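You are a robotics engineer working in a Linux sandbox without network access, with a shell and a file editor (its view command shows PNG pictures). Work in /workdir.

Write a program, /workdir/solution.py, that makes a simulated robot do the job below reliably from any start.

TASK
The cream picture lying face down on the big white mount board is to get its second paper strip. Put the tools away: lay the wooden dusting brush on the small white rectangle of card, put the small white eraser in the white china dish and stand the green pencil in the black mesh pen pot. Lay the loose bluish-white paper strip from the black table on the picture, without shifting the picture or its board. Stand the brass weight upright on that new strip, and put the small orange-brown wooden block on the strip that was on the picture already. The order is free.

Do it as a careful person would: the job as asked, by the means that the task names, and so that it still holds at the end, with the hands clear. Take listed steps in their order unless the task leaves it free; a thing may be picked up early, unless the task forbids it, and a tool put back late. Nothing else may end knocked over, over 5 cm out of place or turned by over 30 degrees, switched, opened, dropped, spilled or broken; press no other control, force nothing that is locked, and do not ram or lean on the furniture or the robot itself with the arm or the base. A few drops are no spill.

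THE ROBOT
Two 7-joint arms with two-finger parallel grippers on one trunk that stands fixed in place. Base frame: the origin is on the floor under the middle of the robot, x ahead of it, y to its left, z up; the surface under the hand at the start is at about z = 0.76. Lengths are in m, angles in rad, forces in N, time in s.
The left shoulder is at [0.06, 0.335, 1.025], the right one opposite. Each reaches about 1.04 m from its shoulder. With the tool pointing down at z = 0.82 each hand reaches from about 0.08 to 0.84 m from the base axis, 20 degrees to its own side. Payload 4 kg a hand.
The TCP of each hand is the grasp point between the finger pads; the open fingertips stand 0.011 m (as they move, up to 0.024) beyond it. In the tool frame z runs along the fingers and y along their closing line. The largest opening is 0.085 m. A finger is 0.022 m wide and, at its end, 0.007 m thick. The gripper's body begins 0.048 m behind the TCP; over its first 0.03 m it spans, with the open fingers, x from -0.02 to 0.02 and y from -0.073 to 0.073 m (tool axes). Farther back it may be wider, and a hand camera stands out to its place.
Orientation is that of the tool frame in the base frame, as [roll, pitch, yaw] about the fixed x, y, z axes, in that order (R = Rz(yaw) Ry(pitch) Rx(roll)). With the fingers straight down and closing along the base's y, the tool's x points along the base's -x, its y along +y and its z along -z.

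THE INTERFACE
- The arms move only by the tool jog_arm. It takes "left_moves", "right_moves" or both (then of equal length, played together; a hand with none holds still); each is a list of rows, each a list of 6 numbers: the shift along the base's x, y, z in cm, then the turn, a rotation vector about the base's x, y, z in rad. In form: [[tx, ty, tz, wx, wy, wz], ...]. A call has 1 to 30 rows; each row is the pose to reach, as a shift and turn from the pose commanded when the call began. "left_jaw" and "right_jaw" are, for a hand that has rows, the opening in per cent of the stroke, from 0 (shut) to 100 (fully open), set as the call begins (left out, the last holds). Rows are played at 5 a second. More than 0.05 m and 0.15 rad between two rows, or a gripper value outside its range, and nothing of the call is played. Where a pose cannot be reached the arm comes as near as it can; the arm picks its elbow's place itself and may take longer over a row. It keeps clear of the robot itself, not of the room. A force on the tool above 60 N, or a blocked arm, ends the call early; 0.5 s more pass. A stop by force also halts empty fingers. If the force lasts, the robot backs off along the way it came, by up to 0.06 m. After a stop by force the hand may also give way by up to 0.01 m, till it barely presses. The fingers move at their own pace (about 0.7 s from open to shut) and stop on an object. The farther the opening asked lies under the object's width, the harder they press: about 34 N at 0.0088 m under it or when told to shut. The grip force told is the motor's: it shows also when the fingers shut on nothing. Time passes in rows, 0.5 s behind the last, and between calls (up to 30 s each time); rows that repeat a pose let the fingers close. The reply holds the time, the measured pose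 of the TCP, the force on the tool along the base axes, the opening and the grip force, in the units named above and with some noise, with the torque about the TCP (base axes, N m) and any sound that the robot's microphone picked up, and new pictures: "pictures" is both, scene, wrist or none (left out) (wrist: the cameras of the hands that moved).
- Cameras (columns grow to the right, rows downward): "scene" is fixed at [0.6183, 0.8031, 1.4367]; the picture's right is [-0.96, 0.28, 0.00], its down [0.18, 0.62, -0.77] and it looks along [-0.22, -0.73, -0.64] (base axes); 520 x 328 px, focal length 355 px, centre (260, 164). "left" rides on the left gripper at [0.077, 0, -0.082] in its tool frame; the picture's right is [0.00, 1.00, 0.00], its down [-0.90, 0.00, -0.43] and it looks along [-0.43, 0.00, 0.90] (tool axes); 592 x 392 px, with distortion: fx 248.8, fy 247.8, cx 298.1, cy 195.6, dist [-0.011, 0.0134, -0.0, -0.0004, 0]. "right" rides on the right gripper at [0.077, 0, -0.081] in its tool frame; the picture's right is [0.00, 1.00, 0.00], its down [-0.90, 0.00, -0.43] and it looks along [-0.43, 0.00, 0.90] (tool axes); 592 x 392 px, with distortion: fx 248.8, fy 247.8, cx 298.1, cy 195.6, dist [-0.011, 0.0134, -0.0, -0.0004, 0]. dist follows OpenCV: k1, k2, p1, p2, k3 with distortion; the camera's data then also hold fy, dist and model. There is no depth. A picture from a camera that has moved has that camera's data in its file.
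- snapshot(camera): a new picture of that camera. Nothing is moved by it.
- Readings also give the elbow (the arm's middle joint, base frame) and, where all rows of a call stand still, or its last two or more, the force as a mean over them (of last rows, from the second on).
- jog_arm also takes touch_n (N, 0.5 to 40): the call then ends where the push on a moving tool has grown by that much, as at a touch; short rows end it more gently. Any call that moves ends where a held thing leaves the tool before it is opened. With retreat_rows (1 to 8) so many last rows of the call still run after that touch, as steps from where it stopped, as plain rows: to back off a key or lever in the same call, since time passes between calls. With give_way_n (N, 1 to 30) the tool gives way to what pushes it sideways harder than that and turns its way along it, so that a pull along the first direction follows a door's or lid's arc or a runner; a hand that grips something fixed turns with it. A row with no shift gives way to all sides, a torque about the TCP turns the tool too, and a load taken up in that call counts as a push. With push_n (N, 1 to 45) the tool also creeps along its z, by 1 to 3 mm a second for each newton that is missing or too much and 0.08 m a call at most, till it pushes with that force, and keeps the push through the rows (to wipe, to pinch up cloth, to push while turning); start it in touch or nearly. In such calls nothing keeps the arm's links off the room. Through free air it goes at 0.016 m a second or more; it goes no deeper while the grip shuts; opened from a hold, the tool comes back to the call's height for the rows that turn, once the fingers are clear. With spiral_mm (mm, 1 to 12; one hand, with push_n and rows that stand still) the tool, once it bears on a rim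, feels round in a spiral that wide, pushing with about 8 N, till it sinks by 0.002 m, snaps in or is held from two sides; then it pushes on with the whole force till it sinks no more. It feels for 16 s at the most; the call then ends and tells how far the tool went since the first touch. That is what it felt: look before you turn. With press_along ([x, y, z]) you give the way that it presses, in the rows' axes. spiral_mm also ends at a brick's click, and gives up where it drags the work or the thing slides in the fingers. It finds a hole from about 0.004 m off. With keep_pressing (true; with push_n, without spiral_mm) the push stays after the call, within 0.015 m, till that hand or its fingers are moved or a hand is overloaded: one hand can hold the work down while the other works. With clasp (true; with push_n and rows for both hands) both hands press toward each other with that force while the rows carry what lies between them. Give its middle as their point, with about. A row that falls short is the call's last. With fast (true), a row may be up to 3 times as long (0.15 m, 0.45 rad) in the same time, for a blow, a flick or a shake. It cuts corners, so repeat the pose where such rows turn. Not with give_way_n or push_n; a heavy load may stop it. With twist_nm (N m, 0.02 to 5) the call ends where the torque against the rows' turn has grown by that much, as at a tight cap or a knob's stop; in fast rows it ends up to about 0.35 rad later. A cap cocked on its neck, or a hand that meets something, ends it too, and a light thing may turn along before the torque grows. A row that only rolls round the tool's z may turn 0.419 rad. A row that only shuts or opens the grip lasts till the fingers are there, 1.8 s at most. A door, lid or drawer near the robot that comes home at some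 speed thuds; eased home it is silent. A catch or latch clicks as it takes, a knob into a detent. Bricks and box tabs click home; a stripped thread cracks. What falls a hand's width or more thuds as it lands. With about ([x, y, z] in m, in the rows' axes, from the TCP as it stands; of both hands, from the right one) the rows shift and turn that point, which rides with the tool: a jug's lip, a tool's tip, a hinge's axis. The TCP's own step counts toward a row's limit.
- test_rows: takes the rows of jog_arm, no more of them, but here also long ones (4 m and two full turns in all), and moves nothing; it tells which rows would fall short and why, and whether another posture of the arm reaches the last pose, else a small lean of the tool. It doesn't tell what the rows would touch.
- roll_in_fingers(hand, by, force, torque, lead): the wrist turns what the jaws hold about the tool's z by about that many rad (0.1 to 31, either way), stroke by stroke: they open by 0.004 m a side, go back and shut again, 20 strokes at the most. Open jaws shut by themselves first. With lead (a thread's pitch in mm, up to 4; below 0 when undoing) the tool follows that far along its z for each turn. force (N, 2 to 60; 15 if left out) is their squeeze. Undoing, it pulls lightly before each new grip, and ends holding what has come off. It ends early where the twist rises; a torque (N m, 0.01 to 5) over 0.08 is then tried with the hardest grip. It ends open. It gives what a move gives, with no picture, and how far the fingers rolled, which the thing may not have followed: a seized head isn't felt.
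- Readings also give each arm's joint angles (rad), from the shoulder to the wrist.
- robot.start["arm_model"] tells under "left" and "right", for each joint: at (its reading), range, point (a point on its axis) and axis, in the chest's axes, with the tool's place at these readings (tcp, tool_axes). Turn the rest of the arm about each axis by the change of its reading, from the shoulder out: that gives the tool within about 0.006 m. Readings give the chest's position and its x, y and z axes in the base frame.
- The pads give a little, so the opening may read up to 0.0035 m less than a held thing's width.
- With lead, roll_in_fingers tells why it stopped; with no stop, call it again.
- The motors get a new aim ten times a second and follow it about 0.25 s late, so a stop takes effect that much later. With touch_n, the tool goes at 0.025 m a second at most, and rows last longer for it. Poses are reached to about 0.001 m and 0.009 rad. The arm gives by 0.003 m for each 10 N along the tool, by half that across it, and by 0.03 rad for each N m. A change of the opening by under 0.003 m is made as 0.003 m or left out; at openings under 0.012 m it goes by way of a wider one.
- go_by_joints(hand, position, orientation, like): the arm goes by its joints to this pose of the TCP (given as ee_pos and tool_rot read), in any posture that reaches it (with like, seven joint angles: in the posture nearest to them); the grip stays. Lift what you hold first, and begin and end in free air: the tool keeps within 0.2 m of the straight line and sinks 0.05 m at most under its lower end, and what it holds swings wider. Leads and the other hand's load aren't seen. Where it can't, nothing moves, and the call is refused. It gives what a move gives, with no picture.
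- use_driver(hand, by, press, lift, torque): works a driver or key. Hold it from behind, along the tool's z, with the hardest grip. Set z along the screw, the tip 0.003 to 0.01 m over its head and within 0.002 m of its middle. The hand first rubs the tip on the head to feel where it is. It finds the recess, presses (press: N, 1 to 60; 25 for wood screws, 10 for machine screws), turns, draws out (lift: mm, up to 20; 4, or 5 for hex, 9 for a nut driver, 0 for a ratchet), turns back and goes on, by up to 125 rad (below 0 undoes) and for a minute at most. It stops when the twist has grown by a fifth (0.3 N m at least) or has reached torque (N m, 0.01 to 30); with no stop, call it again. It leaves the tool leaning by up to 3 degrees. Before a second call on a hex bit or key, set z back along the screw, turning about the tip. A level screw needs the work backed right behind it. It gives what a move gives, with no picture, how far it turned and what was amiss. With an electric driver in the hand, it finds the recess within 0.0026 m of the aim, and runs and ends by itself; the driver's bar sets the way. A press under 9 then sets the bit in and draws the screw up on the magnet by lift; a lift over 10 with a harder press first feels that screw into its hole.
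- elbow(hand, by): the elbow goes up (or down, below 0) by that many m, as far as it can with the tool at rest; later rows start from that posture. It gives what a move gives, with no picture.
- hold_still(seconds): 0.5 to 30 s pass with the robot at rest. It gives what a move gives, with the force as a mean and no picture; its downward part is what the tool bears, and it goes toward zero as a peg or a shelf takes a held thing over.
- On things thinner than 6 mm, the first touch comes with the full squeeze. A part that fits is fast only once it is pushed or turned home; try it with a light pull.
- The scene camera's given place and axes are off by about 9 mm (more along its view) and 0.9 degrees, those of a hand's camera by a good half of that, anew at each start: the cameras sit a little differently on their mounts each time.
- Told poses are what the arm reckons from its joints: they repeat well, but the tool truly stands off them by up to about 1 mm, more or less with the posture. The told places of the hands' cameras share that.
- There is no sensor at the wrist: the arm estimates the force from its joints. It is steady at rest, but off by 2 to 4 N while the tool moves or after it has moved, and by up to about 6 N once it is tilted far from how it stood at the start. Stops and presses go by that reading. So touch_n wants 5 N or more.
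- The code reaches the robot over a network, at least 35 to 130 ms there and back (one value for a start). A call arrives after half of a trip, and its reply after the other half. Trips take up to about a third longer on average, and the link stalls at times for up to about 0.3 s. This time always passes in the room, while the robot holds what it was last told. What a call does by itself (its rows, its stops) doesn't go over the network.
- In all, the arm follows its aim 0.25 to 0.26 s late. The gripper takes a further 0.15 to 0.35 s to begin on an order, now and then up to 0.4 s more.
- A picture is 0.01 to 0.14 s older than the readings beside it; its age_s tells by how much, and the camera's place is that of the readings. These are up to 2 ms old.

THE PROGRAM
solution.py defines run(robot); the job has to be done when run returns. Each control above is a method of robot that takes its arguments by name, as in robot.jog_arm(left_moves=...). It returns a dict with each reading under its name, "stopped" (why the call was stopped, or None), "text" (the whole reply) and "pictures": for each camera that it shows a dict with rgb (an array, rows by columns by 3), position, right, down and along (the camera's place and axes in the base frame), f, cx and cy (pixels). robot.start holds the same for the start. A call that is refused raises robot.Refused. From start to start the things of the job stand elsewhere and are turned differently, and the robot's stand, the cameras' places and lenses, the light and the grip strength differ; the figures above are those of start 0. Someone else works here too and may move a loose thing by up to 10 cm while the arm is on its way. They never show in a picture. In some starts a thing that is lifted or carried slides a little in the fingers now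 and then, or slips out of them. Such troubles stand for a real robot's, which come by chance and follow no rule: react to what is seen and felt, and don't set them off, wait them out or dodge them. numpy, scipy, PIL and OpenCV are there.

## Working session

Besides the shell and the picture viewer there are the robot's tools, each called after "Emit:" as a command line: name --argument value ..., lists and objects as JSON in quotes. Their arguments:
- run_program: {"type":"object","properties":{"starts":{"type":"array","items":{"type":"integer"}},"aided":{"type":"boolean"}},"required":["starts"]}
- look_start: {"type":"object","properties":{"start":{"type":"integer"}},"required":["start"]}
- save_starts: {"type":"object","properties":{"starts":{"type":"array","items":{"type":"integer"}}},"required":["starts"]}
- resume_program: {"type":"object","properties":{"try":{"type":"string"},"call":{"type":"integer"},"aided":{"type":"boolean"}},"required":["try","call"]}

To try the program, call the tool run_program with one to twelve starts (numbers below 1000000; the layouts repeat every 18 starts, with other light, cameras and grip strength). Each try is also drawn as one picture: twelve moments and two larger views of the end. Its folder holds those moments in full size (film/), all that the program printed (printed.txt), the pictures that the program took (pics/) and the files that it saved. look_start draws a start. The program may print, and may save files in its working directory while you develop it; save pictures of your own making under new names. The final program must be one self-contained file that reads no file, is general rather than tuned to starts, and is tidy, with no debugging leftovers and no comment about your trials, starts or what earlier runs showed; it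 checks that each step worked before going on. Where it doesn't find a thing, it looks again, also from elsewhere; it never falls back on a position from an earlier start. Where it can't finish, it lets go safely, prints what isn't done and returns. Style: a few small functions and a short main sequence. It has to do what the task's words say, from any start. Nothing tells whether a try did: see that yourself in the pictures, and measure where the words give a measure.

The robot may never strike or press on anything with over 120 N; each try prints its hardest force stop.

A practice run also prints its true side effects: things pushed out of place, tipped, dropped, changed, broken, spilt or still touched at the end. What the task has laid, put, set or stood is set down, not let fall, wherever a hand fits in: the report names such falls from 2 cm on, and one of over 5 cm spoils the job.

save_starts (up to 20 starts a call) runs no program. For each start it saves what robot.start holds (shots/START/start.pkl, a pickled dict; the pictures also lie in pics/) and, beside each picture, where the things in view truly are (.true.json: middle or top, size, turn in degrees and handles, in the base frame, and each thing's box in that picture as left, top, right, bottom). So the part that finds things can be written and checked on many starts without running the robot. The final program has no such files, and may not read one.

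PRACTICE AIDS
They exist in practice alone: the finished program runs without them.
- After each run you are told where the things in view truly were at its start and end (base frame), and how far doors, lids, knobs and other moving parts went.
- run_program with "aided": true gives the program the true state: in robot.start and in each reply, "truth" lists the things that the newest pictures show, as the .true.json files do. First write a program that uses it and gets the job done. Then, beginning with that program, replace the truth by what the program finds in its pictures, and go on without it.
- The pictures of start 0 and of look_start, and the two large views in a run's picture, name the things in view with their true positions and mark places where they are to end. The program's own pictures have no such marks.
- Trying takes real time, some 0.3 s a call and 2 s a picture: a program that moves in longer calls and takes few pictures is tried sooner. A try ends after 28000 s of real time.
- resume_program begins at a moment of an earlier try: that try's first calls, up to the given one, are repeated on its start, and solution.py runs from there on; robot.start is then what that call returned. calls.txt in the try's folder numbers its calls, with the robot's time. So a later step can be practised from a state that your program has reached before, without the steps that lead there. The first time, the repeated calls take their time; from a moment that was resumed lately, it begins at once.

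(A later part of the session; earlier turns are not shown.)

Emit:
run_program --starts '[87,88,89,90,91,92,93,94,95]'

```text
start 87: the program ran to its end; ended at 356 s after 177 calls; force stops 0; side effects: none; picture: runs/046_start87/film.png
truly, at the start (base frame, m): flat dusting brush middle [0.358, 0.32, 0.765], turned 0.0 degrees; mount board offcut middle [0.816, 0.329, 0.761], turned -74.0 degrees; eraser middle [0.425, 0.256, 0.767], turned 179.0 degrees; white china dish middle [0.48, -0.198, 0.781], turned 172.0 degrees; green pencil middle [0.728, 0.45, 0.764], turned 5.0 degrees; pen pot middle [0.835, 0.094, 0.809], turned 150.0 degrees; paper strip middle [0.38, -0.13, 0.76], its own corners [[0.352, 0.018, 0.76], [0.362, -0.279, 0.76], [0.408, -0.278, 0.761], [0.398, 0.019, 0.761]], 100% lying open; watercolour picture middle [0.425, 0.27, 0.761], its own corners [[0.337, 0.409, 0.762], [0.348, 0.126, 0.762], [0.512, 0.132, 0.762], [0.501, 0.415, 0.762]], 100% lying open; brass paper weight middle [0.586, 0.063, 0.782], turned 124.0 degrees; pine offcut middle [0.745, 0.176, 0.767], turned 75.0 degrees; picture's paper strip middle [0.482, 0.28, 0.762], its own corners [[0.453, 0.428, 0.763], [0.465, 0.131, 0.763], [0.512, 0.133, 0.762], [0.499, 0.43, 0.762]], 100% lying open; white mount board middle [0.426, 0.268, 0.761], turned -88.0 degrees; third length of tape middle [0.464, 0.592, 0.775], its own corners [[0.45, 0.601, 0.761], [0.48, 0.59, 0.761], [0.481, 0.591, 0.79], [0.45, 0.6, 0.79]], 18% lying open; aluminium ruler middle [0.622, 0.533, 0.764], turned -88.0 degrees; second length of tape middle [0.492, 0.604, 0.775], its own corners [[0.481, 0.59, 0.761], [0.495, 0.623, 0.761], [0.496, 0.619, 0.79], [0.482, 0.591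, 0.79]], 19% lying open; opened tape roll middle [0.471, 0.614, 0.775], turned -90.0 degrees
truly, at the end (base frame, m): flat dusting brush middle [0.817, 0.33, 0.766], turned 16.0 degrees; mount board offcut middle [0.816, 0.329, 0.761], turned -74.0 degrees; eraser middle [0.478, -0.196, 0.771], turned 135.0 degrees; white china dish middle [0.48, -0.198, 0.781], turned 172.0 degrees; green pencil middle [0.837, 0.081, 0.833], turned 104.0 degrees; pen pot middle [0.835, 0.094, 0.809], turned 150.0 degrees; paper strip middle [0.412, 0.276, 0.761], its own corners [[0.382, 0.423, 0.762], [0.395, 0.127, 0.762], [0.442, 0.129, 0.763], [0.429, 0.425, 0.763]], 100% lying open; watercolour picture middle [0.425, 0.27, 0.761], its own corners [[0.337, 0.409, 0.762], [0.348, 0.126, 0.762], [0.512, 0.132, 0.762], [0.501, 0.415, 0.762]], 100% lying open; brass paper weight middle [0.413, 0.277, 0.783], turned -178.0 degrees; pine offcut middle [0.479, 0.279, 0.768], turned 92.0 degrees; picture's paper strip middle [0.482, 0.28, 0.762], its own corners [[0.453, 0.428, 0.763], [0.465, 0.131, 0.763], [0.511, 0.133, 0.762], [0.499, 0.43, 0.762]], 100% lying open; opened tape roll middle [0.471, 0.614, 0.775], turned -90.0 degrees; bone folder middle [0.375, -0.65, 0.763], turned 78.0 degrees; aluminium ruler middle [0.622, 0.533, 0.764], turned -88.0 degrees; brown backing board middle [0.65, -0.655, 0.761], turned 1.0 degrees; white mount board middle [0.426, 0.268, 0.761], turned -88.0 degrees
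truly, parts that move: near turn button turns from 0 (shut) to 90 (open) degrees: 0 at the start, 0 to 0 on the way, 0 at the end; left turn button turns from 0 (shut) to 90 (open) degrees: 0 at the start, 0 to 0 on the way, 0 at the end; far turn button turns from 0 (shut) to 90 (open) degrees: 0 at the start, 0 to 0 on the way, 0 at the end
Still to do: lay the second strip on the picture.
Setback: the weight is not where it was.
Still to do: stand the weight on the second strip.
All done.

start 88: the program ran to its end; ended at 314 s after 162 calls; force stops 0; side effects: none; picture: runs/046_start88/film.png
truly, at the start (base frame, m): flat dusting brush middle [0.408, 0.27, 0.765], turned 0.0 degrees; mount board offcut middle [0.892, 0.322, 0.761], turned 52.0 degrees; eraser middle [0.432, 0.107, 0.767], turned -3.0 degrees; white china dish middle [0.478, -0.421, 0.781], turned 134.0 degrees; green pencil middle [0.806, 0.2, 0.764], turned -166.0 degrees; pen pot middle [0.841, 0.081, 0.809], turned 53.0 degrees; paper strip middle [0.43, -0.18, 0.76], its own corners [[0.402, -0.032, 0.76], [0.412, -0.329, 0.76], [0.458, -0.328, 0.761], [0.448, -0.031, 0.761]], 100% lying open; watercolour picture middle [0.475, 0.22, 0.761], its own corners [[0.387, 0.359, 0.762], [0.398, 0.076, 0.763], [0.562, 0.082, 0.762], [0.551, 0.365, 0.762]], 100% lying open; brass paper weight middle [0.737, 0.113, 0.782], turned -69.0 degrees; pine offcut middle [0.674, 0.311, 0.767], turned -130.0 degrees; picture's paper strip middle [0.532, 0.23, 0.762], its own corners [[0.503, 0.378, 0.763], [0.515, 0.081, 0.763], [0.562, 0.083, 0.762], [0.549, 0.38, 0.762]], 100% lying open; white mount board middle [0.476, 0.218, 0.761], turned -88.0 degrees; near turn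 button middle [0.64, -0.283, 0.792], turned to 0.0 degrees (shut 0.0, open 90.0); left turn button middle [0.753, -0.081, 0.792], turned to 0.0 degrees (shut 0.0, open 90.0)
truly, at the end (base frame, m): flat dusting brush middle [0.893, 0.321, 0.766], turned -38.0 degrees; mount board offcut middle [0.892, 0.322, 0.761], turned 52.0 degrees; eraser middle [0.483, -0.424, 0.771], turned -14.0 degrees; white china dish middle [0.478, -0.421, 0.781], turned 134.0 degrees; green pencil middle [0.848, 0.066, 0.836], turned -71.0 degrees; pen pot middle [0.841, 0.081, 0.809], turned 53.0 degrees; paper strip middle [0.463, 0.221, 0.761], its own corners [[0.429, 0.368, 0.762], [0.45, 0.072, 0.763], [0.497, 0.075, 0.763], [0.475, 0.371, 0.763]], 100% lying open; watercolour picture middle [0.475, 0.22, 0.761], its own corners [[0.388, 0.358, 0.762], [0.398, 0.076, 0.762], [0.562, 0.081, 0.762], [0.552, 0.364, 0.762]], 100% lying open; brass paper weight middle [0.464, 0.221, 0.783], turned 4.0 degrees; pine offcut middle [0.532, 0.231, 0.768], turned 92.0 degrees; picture's paper strip middle [0.532, 0.23, 0.762], its own corners [[0.503, 0.377, 0.763], [0.515, 0.08, 0.763], [0.561, 0.082, 0.762], [0.55, 0.379, 0.762]], 100% lying open; opened tape roll middle [0.521, 0.564, 0.775], turned -90.0 degrees; first length of tape middle [0.527, 0.583, 0.776], its own corners [[0.545, 0.573, 0.761], [0.506, 0.584, 0.764], [0.505, 0.584, 0.79], [0.545, 0.569, 0.79]], 18% lying open; bone folder middle [0.425, -0.7, 0.763], turned 78.0 degrees; second length of tape middle [0.542, 0.554, 0.775], its own corners [[0.531, 0.54, 0.761], [0.545, 0.573, 0.761], [0.546, 0.569, 0.79], [0.532, 0.541, 0.79]], 19% lying open; aluminium ruler middle [0.672, 0.483, 0.764], turned -88.0 degrees
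truly, parts that move: near turn button turns from 0 (shut) to 90 (open) degrees: 0 at the start, 0 to 0 on the way, 0 at the end; left turn button turns from 0 (shut) to 90 (open) degrees: 0 at the start, 0 to 0 on the way, 0 at the end; far turn button turns from 0 (shut) to 90 (open) degrees: 0 at the start, 0 to 0 on the way, 0 at the end
Setback: the weight did not get to the second strip.
Still to do: stand the weight on the second strip.
All done.

start 89: the program ran to its end; ended at 327 s after 193 calls; force stops 0; side effects: none; picture: runs/046_start89/film.png
truly, at the start (base frame, m): flat dusting brush middle [0.458, 0.37, 0.765], turned 0.0 degrees; mount board offcut middle [0.901, 0.322, 0.761], turned 115.0 degrees; eraser middle [0.484, 0.299, 0.767], turned -143.0 degrees; white china dish middle [0.594, -0.251, 0.781], turned -165.0 degrees; green pencil middle [0.687, 0.413, 0.764], turned 78.0 degrees; pen pot middle [0.769, 0.118, 0.809], turned 60.0 degrees; paper strip middle [0.48, -0.08, 0.76], its own corners [[0.452, 0.068, 0.76], [0.462, -0.229, 0.76], [0.508, -0.228, 0.761], [0.498, 0.069, 0.761]], 100% lying open; watercolour picture middle [0.525, 0.32, 0.761], its own corners [[0.437, 0.459, 0.762], [0.448, 0.176, 0.762], [0.612, 0.182, 0.762], [0.601, 0.465, 0.762]], 100% lying open; brass paper weight middle [0.638, -0.014, 0.782], turned 7.0 degrees; pine offcut middle [0.554, 0.08, 0.767], turned 132.0 degrees; picture's paper strip middle [0.582, 0.33, 0.762], its own corners [[0.553, 0.478, 0.763], [0.565, 0.181, 0.763], [0.612, 0.183, 0.762], [0.599, 0.48, 0.762]], 100% lying open; near turn button middle [0.691, -0.183, 0.792], turned to 0.0 degrees (shut 0.0, open 90.0); white mount board middle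 [0.526, 0.318, 0.761], turned -88.0 degrees; left turn button middle [0.803, 0.019, 0.792], turned to 0.0 degrees (shut 0.0, open 90.0)
truly, at the end (base frame, m): flat dusting brush middle [0.9, 0.321, 0.766], turned 24.0 degrees; mount board offcut middle [0.901, 0.322, 0.761], turned 115.0 degrees; eraser middle [0.594, -0.25, 0.771], turned -165.0 degrees; white china dish middle [0.594, -0.251, 0.781], turned -165.0 degrees; green pencil middle [0.782, 0.108, 0.836], turned -46.0 degrees; pen pot middle [0.769, 0.118, 0.809], turned 60.0 degrees; paper strip middle [0.515, 0.373, 0.761], its own corners [[0.498, 0.522, 0.76], [0.486, 0.225, 0.761], [0.532, 0.223, 0.761], [0.544, 0.52, 0.76]], 100% lying open; watercolour picture middle [0.527, 0.354, 0.761], its own corners [[0.45, 0.498, 0.762], [0.441, 0.215, 0.762], [0.605, 0.21, 0.762], [0.614, 0.493, 0.762]], 100% lying open; brass paper weight middle [0.513, 0.373, 0.783], turned -74.0 degrees; pine offcut middle [0.586, 0.374, 0.769], turned 87.0 degrees; picture's paper strip middle [0.587, 0.376, 0.762], its own corners [[0.574, 0.525, 0.762], [0.554, 0.229, 0.761], [0.6, 0.226, 0.762], [0.62, 0.522, 0.761]], 100% lying open; bone folder middle [0.475, -0.6, 0.763], turned 78.0 degrees; third length of tape middle [0.564, 0.642, 0.775], its own corners [[0.55, 0.651, 0.761], [0.58, 0.64, 0.761], [0.581, 0.641, 0.79], [0.55, 0.65, 0.79]], 18% lying open; opened tape roll middle [0.571, 0.664, 0.775], turned -90.0 degrees; second length of tape middle [0.592, 0.654, 0.775], its own corners [[0.581, 0.64, 0.761], [0.595, 0.673, 0.761], [0.596, 0.669, 0.79], [0.582, 0.641, 0.79]], 19% lying open; white mount board middle [0.526, 0.318, 0.761], turned -88.0 degrees
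truly, parts that move: near turn button turns from 0 (shut) to 90 (open) degrees: 0 at the start, 0 to 0 on the way, 0 at the end; left turn button turns from 0 (shut) to 90 (open) degrees: 0 at the start, 0 to 0 on the way, 0 at the end
Setback: the weight did not get to the second strip.
Still to do: stand the weight on the second strip.
Setback: the weight stands on the strip.
Still to do: lay the second strip on the picture.
Setback: the weight stands on the strip.
Still to do: lay the second strip on the picture.
Setback: the weight stands on the strip.
Still to do: lay the second strip on the picture.
Setback: the weight stands on the strip.
Still to do: lay the second strip on the picture.
Setback: the weight stands on the strip.
Still to do: lay the second strip on the picture.
Setback: the weight stands on the strip.
Still to do: lay the second strip on the picture.
Setback: the weight stands on the strip.
Still to do: lay the second strip on the picture.
Setback: the weight stands on the strip.
Still to do: lay the second strip on the picture.
Could not lay the second strip on the picture: it went wrong too often.
Could not stand the weight on the second strip: the second strip is not in its place.
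Not done: lay the second strip on the picture; stand the weight on the second strip.

start 90: the program ran to its end; ended at 311 s after 147 calls; force stops 0; side effects: none; picture: runs/046_start90/film.png
truly, at the start (base frame, m): flat dusting brush middle [0.308, 0.27, 0.765], turned 0.0 degrees; mount board offcut middle [0.755, 0.253, 0.761], turned 163.0 degrees; eraser middle [0.357, 0.175, 0.767], turned -4.0 degrees; white china dish middle [0.441, -0.295, 0.781], turned -168.0 degrees; green pencil middle [0.613, 0.406, 0.764], turned -11.0 degrees; pen pot middle [0.686, 0.048, 0.809], turned 148.0 degrees; paper strip middle [0.33, -0.18, 0.76], its own corners [[0.302, -0.032, 0.76], [0.312, -0.329, 0.76], [0.358, -0.328, 0.761], [0.348, -0.031, 0.761]], 100% lying open; watercolour picture middle [0.375, 0.221, 0.761], its own corners [[0.287, 0.359, 0.762], [0.298, 0.076, 0.762], [0.462, 0.082, 0.762], [0.451, 0.365, 0.762]], 100% lying open; brass paper weight middle [0.583, 0.036, 0.782], turned -160.0 degrees; pine offcut middle [0.645, -0.033, 0.767], turned 0.0 degrees; picture's paper strip middle [0.432, 0.231, 0.762], its own corners [[0.403, 0.378, 0.763], [0.415, 0.081, 0.763], [0.461, 0.083, 0.762], [0.449, 0.38, 0.762]], 100% lying open; near turn button middle [0.541, -0.283, 0.792], turned to 0.0 degrees (shut 0.0, open 90.0); left turn button middle [0.653, -0.081, 0.792], turned to 0.0 degrees (shut 0.0, open 90.0); white mount board middle [0.376, 0.218, 0.761], turned -88.0 degrees; filler sheet middle [0.665, -0.271, 0.785], its own corners [[0.57, -0.116, 0.785], [0.57, -0.426, 0.785], [0.76, -0.426, 0.785], [0.76, -0.116, 0.785]], 100% lying open; white window mat middle [0.665, -0.271, 0.784], turned -90.0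 degrees
truly, at the end (base frame, m): flat dusting brush middle [0.756, 0.254, 0.766], turned 73.0 degrees; mount board offcut middle [0.755, 0.253, 0.761], turned 163.0 degrees; eraser middle [0.445, -0.294, 0.771], turned 0.0 degrees; white china dish middle [0.441, -0.295, 0.781], turned -168.0 degrees; green pencil middle [0.694, 0.034, 0.835], turned -61.0 degrees; pen pot middle [0.686, 0.048, 0.809], turned 148.0 degrees; paper strip middle [0.362, 0.222, 0.761], its own corners [[0.331, 0.369, 0.762], [0.346, 0.073, 0.763], [0.392, 0.075, 0.763], [0.378, 0.371, 0.763]], 100% lying open; watercolour picture middle [0.375, 0.221, 0.761], its own corners [[0.287, 0.359, 0.762], [0.298, 0.076, 0.762], [0.462, 0.082, 0.762], [0.451, 0.365, 0.762]], 100% lying open; brass paper weight middle [0.363, 0.223, 0.783], turned 10.0 degrees; pine offcut middle [0.432, 0.232, 0.768], turned -88.0 degrees; picture's paper strip middle [0.432, 0.231, 0.762], its own corners [[0.402, 0.378, 0.763], [0.415, 0.081, 0.763], [0.461, 0.083, 0.762], [0.449, 0.38, 0.762]], 100% lying open; opened tape roll middle [0.421, 0.564, 0.775], turned -90.0 degrees; second length of tape middle [0.442, 0.554, 0.775], its own corners [[0.431, 0.54, 0.761], [0.445, 0.573, 0.761], [0.445, 0.569, 0.79], [0.432, 0.541, 0.79]], 19% lying open; bone folder middle [0.325, -0.7, 0.763], turned 78.0 degrees; aluminium ruler middle [0.572, 0.483, 0.764], turned -88.0 degrees; brown backing board middle [0.6, -0.705, 0.761], turned 1.0 degrees
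truly, parts that move: near turn button turns from 0 (shut) to 90 (open) degrees: 0 at the start, 0 to 0 on the way, 0 at the end; left turn button turns from 0 (shut) to 90 (open) degrees: 0 at the start, 0 to 0 on the way, 0 at the end; right turn button turns from 0 (shut) to 90 (open) degrees: 0 at the start, 0 to 0 on the way, 0 at the end; far turn button turns from 0 (shut) to 90 (open) degrees: 0 at the start, 0 to 0 on the way, 0 at the end
All done.

start 91: the program ran to its end; ended at 295 s after 147 calls; force stops 0; side effects: none; picture: runs/046_start91/film.png
truly, at the start (base frame, m): flat dusting brush middle [0.358, 0.32, 0.765], turned 0.0 degrees; mount board offcut middle [0.716, 0.282, 0.761], turned -5.0 degrees; eraser middle [0.397, 0.191, 0.767], turned -162.0 degrees; white china dish middle [0.495, -0.179, 0.781], turned -16.0 degrees; green pencil middle [0.573, 0.353, 0.764], turned -80.0 degrees; pen pot middle [0.775, 0.096, 0.809], turned 51.0 degrees; paper strip middle [0.38, -0.13, 0.76], its own corners [[0.352, 0.018, 0.76], [0.362, -0.279, 0.76], [0.408, -0.278, 0.761], [0.398, 0.019, 0.761]], 100% lying open; watercolour picture middle [0.425, 0.27, 0.761], its own corners [[0.337, 0.409, 0.762], [0.348, 0.126, 0.762], [0.512, 0.132, 0.762], [0.501, 0.415, 0.762]], 100% lying open; brass paper weight middle [0.473, -0.016, 0.782], turned 175.0 degrees; pine offcut middle [0.639, 0.03, 0.767], turned -127.0 degrees; picture's paper strip middle [0.482, 0.28, 0.762], its own corners [[0.453, 0.428, 0.763], [0.465, 0.131, 0.763], [0.512, 0.133, 0.762], [0.499, 0.43, 0.762]], 100% lying open; white mount board middle [0.426, 0.268, 0.761], turned -88.0 degrees; near turn button middle [0.591, -0.233,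 0.792], turned to 0.0 degrees (shut 0.0, open 90.0); left turn button middle [0.703, -0.031, 0.792], turned to 0.0 degrees (shut 0.0, open 90.0)
truly, at the end (base frame, m): flat dusting brush middle [0.717, 0.282, 0.766], turned -95.0 degrees; mount board offcut middle [0.716, 0.282, 0.761], turned -5.0 degrees; eraser middle [0.493, -0.179, 0.771], turned -165.0 degrees; white china dish middle [0.495, -0.179, 0.781], turned -16.0 degrees; green pencil middle [0.788, 0.091, 0.833], turned 141.0 degrees; pen pot middle [0.775, 0.096, 0.809], turned 51.0 degrees; paper strip middle [0.41, 0.276, 0.761], its own corners [[0.38, 0.423, 0.763], [0.395, 0.127, 0.762], [0.441, 0.129, 0.763], [0.426, 0.425, 0.763]], 100% lying open; watercolour picture middle [0.425, 0.27, 0.761], its own corners [[0.337, 0.409, 0.762], [0.348, 0.126, 0.762], [0.512, 0.132, 0.762], [0.501, 0.415, 0.762]], 100% lying open; brass paper weight middle [0.411, 0.276, 0.783], turned -137.0 degrees; pine offcut middle [0.481, 0.279, 0.768], turned -87.0 degrees; picture's paper strip middle [0.482, 0.28, 0.762], its own corners [[0.453, 0.428, 0.763], [0.465, 0.131, 0.763], [0.511, 0.133, 0.762], [0.499, 0.43, 0.762]], 100% lying open; third length of tape middle [0.464, 0.592, 0.775], its own corners [[0.45, 0.601, 0.761], [0.48, 0.59, 0.761], [0.481, 0.591, 0.79], [0.45, 0.6, 0.79]], 18% lying open; opened tape roll middle [0.471, 0.614, 0.775], turned -90.0 degrees; second length of tape middle [0.492, 0.604, 0.775], its own corners [[0.481, 0.59, 0.761], [0.495, 0.623, 0.761], [0.496, 0.619, 0.79], [0.482, 0.591, 0.79]], 19% lying open; bone folder middle [0.375, -0.65, 0.763], turned 78.0 degrees; aluminium ruler middle [0.622, 0.533, 0.764], turned -88.0 degrees
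truly, parts that move: near turn button turns from 0 (shut) to 90 (open) degrees: 0 at the start, 0 to 0 on the way, 0 at the end; left turn button turns from 0 (shut) to 90 (open) degrees: 0 at the start, 0 to 0 on the way, 0 at the end; far turn button turns from 0 (shut) to 90 (open) degrees: 0 at the start, 0 to 0 on the way, 0 at the end
All done.

start 92: the program ran to its end; ended at 318 s after 165 calls; force stops 0; side effects: none; picture: runs/046_start92/film.png
truly, at the start (base frame, m): flat dusting brush middle [0.358, 0.37, 0.765], turned 0.0 degrees; mount board offcut middle [0.739, 0.444, 0.761], turned 45.0 degrees; eraser middle [0.373, 0.242, 0.767], turned 78.0 degrees; white china dish middle [0.505, -0.14, 0.781], turned -90.0 degrees; green pencil middle [0.621, 0.26, 0.764], turned 71.0 degrees; pen pot middle [0.788, 0.201, 0.809], turned -114.0 degrees; paper strip middle [0.38, -0.08, 0.76], its own corners [[0.352, 0.068, 0.76], [0.362, -0.229, 0.76], [0.408, -0.228, 0.761], [0.398, 0.069, 0.761]], 100% lying open; watercolour picture middle [0.425, 0.32, 0.761], its own corners [[0.337, 0.459, 0.762], [0.348, 0.176, 0.763], [0.512, 0.182, 0.762], [0.501, 0.465, 0.762]], 100% lying open; brass paper weight middle [0.586, 0.082, 0.782], turned -68.0 degrees; pine offcut middle [0.752, 0.306, 0.767], turned 36.0 degrees; picture's paper strip middle [0.482, 0.33, 0.762], its own corners [[0.453, 0.478, 0.763], [0.465, 0.181, 0.763], [0.512, 0.183, 0.762], [0.499, 0.48, 0.762]], 100% lying open; white mount board middle [0.426, 0.318, 0.761], turned -88.0 degrees; third length of tape middle [0.464, 0.642, 0.775], its own corners [[0.45, 0.651, 0.761], [0.48, 0.64, 0.761], [0.481, 0.641, 0.79], [0.45, 0.65, 0.79]],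 18% lying open; aluminium ruler middle [0.622, 0.583, 0.764], turned -88.0 degrees; second length of tape middle [0.492, 0.654, 0.775], its own corners [[0.481, 0.64, 0.761], [0.495, 0.673, 0.761], [0.496, 0.669, 0.79], [0.482, 0.641, 0.79]], 19% lying open; opened tape roll middle [0.471, 0.664, 0.775], turned -90.0 degrees
truly, at the end (base frame, m): flat dusting brush middle [0.739, 0.444, 0.766], turned -45.0 degrees; mount board offcut middle [0.739, 0.444, 0.761], turned 45.0 degrees; eraser middle [0.503, -0.139, 0.771], turned 180.0 degrees; white china dish middle [0.505, -0.14, 0.781], turned -90.0 degrees; green pencil middle [0.803, 0.195, 0.836], turned -31.0 degrees; pen pot middle [0.788, 0.201, 0.809], turned -114.0 degrees; paper strip middle [0.409, 0.326, 0.761], its own corners [[0.379, 0.473, 0.763], [0.392, 0.177, 0.762], [0.438, 0.179, 0.763], [0.426, 0.475, 0.763]], 100% lying open; watercolour picture middle [0.425, 0.32, 0.761], its own corners [[0.337, 0.459, 0.762], [0.348, 0.176, 0.762], [0.512, 0.182, 0.762], [0.501, 0.465, 0.762]], 100% lying open; brass paper weight middle [0.409, 0.327, 0.783], turned 29.0 degrees; pine offcut middle [0.482, 0.35, 0.768], turned 93.0 degrees; picture's paper strip middle [0.482, 0.33, 0.762], its own corners [[0.453, 0.478, 0.763], [0.465, 0.181, 0.763], [0.512, 0.183, 0.762], [0.499, 0.48, 0.763]], 100% lying open; bone folder middle [0.375, -0.6, 0.763], turned 78.0 degrees; opened tape roll middle [0.471, 0.664, 0.775], turned -90.0 degrees; second length of tape middle [0.492, 0.654, 0.775], its own corners [[0.481, 0.64, 0.761], [0.495, 0.673, 0.761], [0.496, 0.669, 0.79], [0.482, 0.641, 0.79]], 19% lying open; first length of tape middle [0.477, 0.683, 0.776], its own corners [[0.495, 0.673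, 0.761], [0.456, 0.684, 0.764], [0.455, 0.684, 0.79], [0.495, 0.669, 0.79]], 18% lying open; aluminium ruler middle [0.622, 0.583, 0.764], turned -88.0 degrees
truly, parts that move: left turn button turns from 0 (shut) to 90 (open) degrees: 0 at the start, 0 to 0 on the way, 0 at the end; near turn button turns from 0 (shut) to 90 (open) degrees: 0 at the start, 0 to 0 on the way, 0 at the end; far turn button turns from 0 (shut) to 90 (open) degrees: 0 at the start, 0 to 0 on the way, 0 at the end
Setback: the weight did not get to the second strip.
Still to do: stand the weight on the second strip.
All done.

start 93: the program ran to its end; ended at 357 s after 168 calls; force stops 0; side effects: none; picture: runs/046_start93/film.png
truly, at the start (base frame, m): flat dusting brush middle [0.408, 0.27, 0.765], turned 0.0 degrees; mount board offcut middle [0.771, 0.345, 0.761], turned 5.0 degrees; eraser middle [0.431, 0.185, 0.767], turned 133.0 degrees; white china dish middle [0.53, -0.291, 0.781], turned -1.0 degrees; green pencil middle [0.739, 0.112, 0.764], turned 86.0 degrees; pen pot middle [0.857, 0.113, 0.809], turned 160.0 degrees; paper strip middle [0.43, -0.18, 0.76], its own corners [[0.402, -0.032, 0.76], [0.412, -0.329, 0.76], [0.458, -0.328, 0.761], [0.448, -0.031, 0.761]], 100% lying open; watercolour picture middle [0.475, 0.221, 0.761], its own corners [[0.387, 0.359, 0.762], [0.398, 0.076, 0.762], [0.562, 0.082, 0.762], [0.551, 0.365, 0.762]], 100% lying open; brass paper weight middle [0.535, -0.02, 0.782], turned -54.0 degrees; pine offcut middle [0.667, 0.217, 0.767], turned -117.0 degrees; picture's paper strip middle [0.532, 0.231, 0.762], its own corners [[0.503, 0.378, 0.763], [0.515, 0.081, 0.763], [0.561, 0.083, 0.762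], [0.549, 0.38, 0.762]], 100% lying open; near turn button middle [0.641, -0.283, 0.792], turned to 0.0 degrees (shut 0.0, open 90.0); white mount board middle [0.476, 0.218, 0.761], turned -88.0 degrees; left turn button middle [0.753, -0.081, 0.792], turned to 0.0 degrees (shut 0.0, open 90.0)
truly, at the end (base frame, m): flat dusting brush middle [0.772, 0.342, 0.766], turned -85.0 degrees; mount board offcut middle [0.771, 0.345, 0.761], turned 5.0 degrees; eraser middle [0.538, -0.291, 0.771], turned 0.0 degrees; white china dish middle [0.53, -0.291, 0.781], turned -1.0 degrees; green pencil middle [0.867, 0.101, 0.836], turned -47.0 degrees; pen pot middle [0.857, 0.113, 0.809], turned 160.0 degrees; paper strip middle [0.465, 0.223, 0.761], its own corners [[0.433, 0.37, 0.762], [0.45, 0.074, 0.763], [0.497, 0.076, 0.763], [0.479, 0.373, 0.763]], 100% lying open; watercolour picture middle [0.475, 0.22, 0.761], its own corners [[0.387, 0.358, 0.762], [0.398, 0.076, 0.762], [0.562, 0.082, 0.762], [0.551, 0.365, 0.762]], 100% lying open; brass paper weight middle [0.467, 0.223, 0.783], turned -20.0 degrees; pine offcut middle [0.532, 0.229, 0.768], turned 92.0 degrees; picture's paper strip middle [0.532, 0.23, 0.762], its own corners [[0.502, 0.378, 0.763], [0.515, 0.081, 0.763], [0.562, 0.083, 0.762], [0.548, 0.38, 0.762]], 100% lying open; opened tape roll middle [0.521, 0.564, 0.775], turned -90.0 degrees; bone folder middle [0.425, -0.7, 0.763], turned 78.0 degrees; aluminium ruler middle [0.672, 0.483, 0.764], turned -88.0 degrees; brown backing board middle [0.7, -0.705, 0.761], turned 1.0 degrees
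truly, parts that move: near turn button turns from 0 (shut) to 90 (open) degrees: 0 at the start, 0 to 0 on the way, 0 at the end; left turn button turns from 0 (shut) to 90 (open) degrees: 0 at the start, 0 to 0 on the way, 0 at the end; far turn button turns from 0 (shut) to 90 (open) degrees: 0 at the start, 0 to 0 on the way, 0 at the end
Setback: the block is not where it was.
Still to do: put the block on the first strip.
All done.

start 94: the program ran to its end; ended at 333 s after 165 calls; force stops 0; side effects: none; picture: runs/046_start94/film.png
truly, at the start (base frame, m): flat dusting brush middle [0.308, 0.27, 0.765], turned 0.0 degrees; mount board offcut middle [0.775, 0.299, 0.761], turned 149.0 degrees; eraser middle [0.328, 0.205, 0.767], turned 57.0 degrees; white china dish middle [0.4, -0.419, 0.781], turned 97.0 degrees; green pencil middle [0.572, 0.24, 0.764], turned 108.0 degrees; pen pot middle [0.711, 0.067, 0.809], turned -81.0 degrees; paper strip middle [0.33, -0.18, 0.76], its own corners [[0.302, -0.032, 0.76], [0.312, -0.329, 0.76], [0.358, -0.328, 0.761], [0.348, -0.031, 0.761]], 100% lying open; watercolour picture middle [0.375, 0.22, 0.761], its own corners [[0.287, 0.359, 0.762], [0.298, 0.076, 0.762], [0.462, 0.082, 0.762], [0.451, 0.365, 0.762]], 100% lying open; brass paper weight middle [0.432, -0.129, 0.782], turned 2.0 degrees; pine offcut middle [0.594, -0.012, 0.767], turned -87.0 degrees; picture's paper strip middle [0.432, 0.23, 0.762], its own corners [[0.403, 0.378, 0.763], [0.415, 0.081, 0.763], [0.462, 0.083, 0.762], [0.449, 0.38, 0.762]], 100% lying open; near turn button middle [0.54, -0.283, 0.792], turned to 0.0 degrees (shut 0.0, open 90.0); left turn button middle [0.653, -0.081, 0.792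], turned to 0.0 degrees (shut 0.0, open 90.0); filler sheet middle [0.665, -0.271, 0.785], its own corners [[0.57, -0.116, 0.785], [0.57, -0.426, 0.785], [0.76, -0.426, 0.785], [0.76, -0.116, 0.785]], 100% lying open; white window mat middle [0.665, -0.271, 0.784], turned -90.0 degrees; white mount board middle [0.376, 0.218, 0.761], turned -88.0 degrees
truly, at the end (base frame, m): flat dusting brush middle [0.776, 0.301, 0.766], turned 59.0 degrees; mount board offcut middle [0.775, 0.299, 0.761], turned 149.0 degrees; eraser middle [0.405, -0.42, 0.771], turned -15.0 degrees; white china dish middle [0.4, -0.419, 0.781], turned 97.0 degrees; green pencil middle [0.705, 0.052, 0.836], turned -105.0 degrees; pen pot middle [0.711, 0.067, 0.809], turned -81.0 degrees; paper strip middle [0.361, 0.224, 0.761], its own corners [[0.332, 0.372, 0.762], [0.345, 0.075, 0.762], [0.391, 0.077, 0.763], [0.378, 0.374, 0.763]], 100% lying open; watercolour picture middle [0.375, 0.22, 0.761], its own corners [[0.287, 0.359, 0.762], [0.298, 0.076, 0.762], [0.462, 0.082, 0.762], [0.451, 0.365, 0.762]], 100% lying open; brass paper weight middle [0.363, 0.225, 0.783], turned 29.0 degrees; pine offcut middle [0.432, 0.228, 0.768], turned -87.0 degrees; picture's paper strip middle [0.432, 0.23, 0.762], its own corners [[0.403, 0.378, 0.763], [0.415, 0.081, 0.763], [0.462, 0.083, 0.762], [0.449, 0.38, 0.762]], 100% lying open; opened tape roll middle [0.421, 0.564, 0.775], turned -90.0 degrees; second length of tape middle [0.442, 0.554, 0.775], its own corners [[0.431, 0.54, 0.761], [0.445, 0.573, 0.761], [0.446, 0.569, 0.79], [0.432, 0.541, 0.79]], 19% lying open; bone folder middle [0.325, -0.7, 0.763], turned 78.0 degrees; aluminium ruler middle [0.572, 0.483, 0.764], turned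 -88.0 degrees; brown backing board middle [0.6, -0.705, 0.761], turned 1.0 degrees
truly, parts that move: near turn button turns from 0 (shut) to 90 (open) degrees: 0 at the start, 0 to 0 on the way, 0 at the end; left turn button turns from 0 (shut) to 90 (open) degrees: 0 at the start, 0 to 0 on the way, 0 at the end; right turn button turns from 0 (shut) to 90 (open) degrees: 0 at the start, 0 to 0 on the way, 0 at the end; far turn button turns from 0 (shut) to 90 (open) degrees: 0 at the start, 0 to 0 on the way, 0 at the end
Setback: the weight did not get to the second strip.
Still to do: stand the weight on the second strip.
All done.

start 95: the program ran to its end; ended at 295 s after 146 calls; force stops 0; side effects: none; picture: runs/046_start95/film.png
truly, at the start (base frame, m): flat dusting brush middle [0.358, 0.32, 0.765], turned 0.0 degrees; mount board offcut middle [0.835, 0.363, 0.761], turned 174.0 degrees; eraser middle [0.382, 0.189, 0.767], turned 80.0 degrees; white china dish middle [0.491, -0.23, 0.781], turned 79.0 degrees; green pencil middle [0.646, 0.337, 0.764], turned 71.0 degrees; pen pot middle [0.755, 0.217, 0.809], turned -142.0 degrees; paper strip middle [0.38, -0.13, 0.76], its own corners [[0.352, 0.018, 0.76], [0.362, -0.279, 0.76], [0.408, -0.278, 0.761], [0.398, 0.019, 0.761]], 100% lying open; watercolour picture middle [0.425, 0.27, 0.761], its own corners [[0.337, 0.409, 0.762], [0.348, 0.126, 0.762], [0.512, 0.132, 0.762], [0.501, 0.415, 0.762]], 100% lying open; brass paper weight middle [0.536, -0.082, 0.782], turned -98.0 degrees; pine offcut middle [0.627, 0.11, 0.767], turned -2.0 degrees; picture's paper strip middle [0.482, 0.28, 0.762], its own corners [[0.453, 0.428, 0.763], [0.465, 0.131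, 0.763], [0.512, 0.133, 0.762], [0.499, 0.43, 0.762]], 100% lying open; white mount board middle [0.426, 0.268, 0.761], turned -88.0 degrees; near turn button middle [0.591, -0.233, 0.792], turned to 0.0 degrees (shut 0.0, open 90.0)
truly, at the end (base frame, m): flat dusting brush middle [0.833, 0.362, 0.766], turned -96.0 degrees; mount board offcut middle [0.835, 0.363, 0.761], turned 174.0 degrees; eraser middle [0.495, -0.228, 0.771], turned 15.0 degrees; white china dish middle [0.491, -0.23, 0.781], turned 79.0 degrees; green pencil middle [0.77, 0.21, 0.836], turned -13.0 degrees; pen pot middle [0.755, 0.217, 0.809], turned -142.0 degrees; paper strip middle [0.408, 0.273, 0.761], its own corners [[0.379, 0.42, 0.762], [0.391, 0.123, 0.763], [0.437, 0.125, 0.763], [0.426, 0.422, 0.763]], 100% lying open; watercolour picture middle [0.425, 0.27, 0.761], its own corners [[0.337, 0.409, 0.762], [0.348, 0.126, 0.762], [0.512, 0.132, 0.762], [0.501, 0.415, 0.762]], 100% lying open; brass paper weight middle [0.41, 0.273, 0.783], turned -97.0 degrees; pine offcut middle [0.481, 0.28, 0.768], turned -88.0 degrees; picture's paper strip middle [0.482, 0.28, 0.762], its own corners [[0.453, 0.428, 0.763], [0.465, 0.131, 0.763], [0.511, 0.133, 0.762], [0.499, 0.43, 0.762]], 100% lying open; opened tape roll middle [0.471, 0.614, 0.775], turned -90.0 degrees; second length of tape middle [0.492, 0.604, 0.775], its own corners [[0.481, 0.59, 0.761], [0.495, 0.623, 0.761], [0.496, 0.619, 0.79], [0.482, 0.591, 0.79]], 19% lying open; bone folder middle [0.375, -0.65, 0.763], turned 78.0 degrees; aluminium ruler middle [0.622, 0.533, 0.764], turned -88.0 degrees; brown backing board middle [0.65, -0.655, 0.761], turned 1.0 degrees
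truly, parts that move: near turn button turns from 0 (shut) to 90 (open) degrees: 0 at the start, 0 to 0 on the way, 0 at the end; left turn button turns from 0 (shut) to 90 (open) degrees: 0 at the start, 0 to 0 on the way, 0 at the end
All done.
```

```bash
cd /workdir && md5sum solution.py && ls runs/046_start89 && ls runs/046_start89/film && cat runs/046_start89/printed.txt && wc -l runs/046_start89/calls.txt
```

```text
d3a42d4217376f5f34b96b808ab38268  solution.py
calls.txt
film
film.png
pics
printed.txt
solution.py
00_0s.png
01_22s.png
02_44s.png
03_72s.png
04_92s.png
05_112s.png
06_139s.png
07_166s.png
08_201s.png
09_241s.png
10_284s.png
11_327s.png
Setback: the weight did not get to the second strip.
Still to do: stand the weight on the second strip.
Setback: the weight stands on the strip.
Still to do: lay the second strip on the picture.
Setback: the weight stands on the strip.
Still to do: lay the second strip on the picture.
Setback: the weight stands on the strip.
Still to do: lay the second strip on the picture.
Setback: the weight stands on the strip.
Still to do: lay the second strip on the picture.
Setback: the weight stands on the strip.
Still to do: lay the second strip on the picture.
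Setback: the weight stands on the strip.
Still to do: lay the second strip on the picture.
Setback: the weight stands on the strip.
Still to do: lay the second strip on the picture.
Setback: the weight stands on the strip.
Still to do: lay the second strip on the picture.
Could not lay the second strip on the picture: it went wrong too often.
Could not stand the weight on the second strip: the second strip is not in its place.
Not done: lay the second strip on the picture; stand the weight on the second strip.
193 runs/046_start89/calls.txt
```

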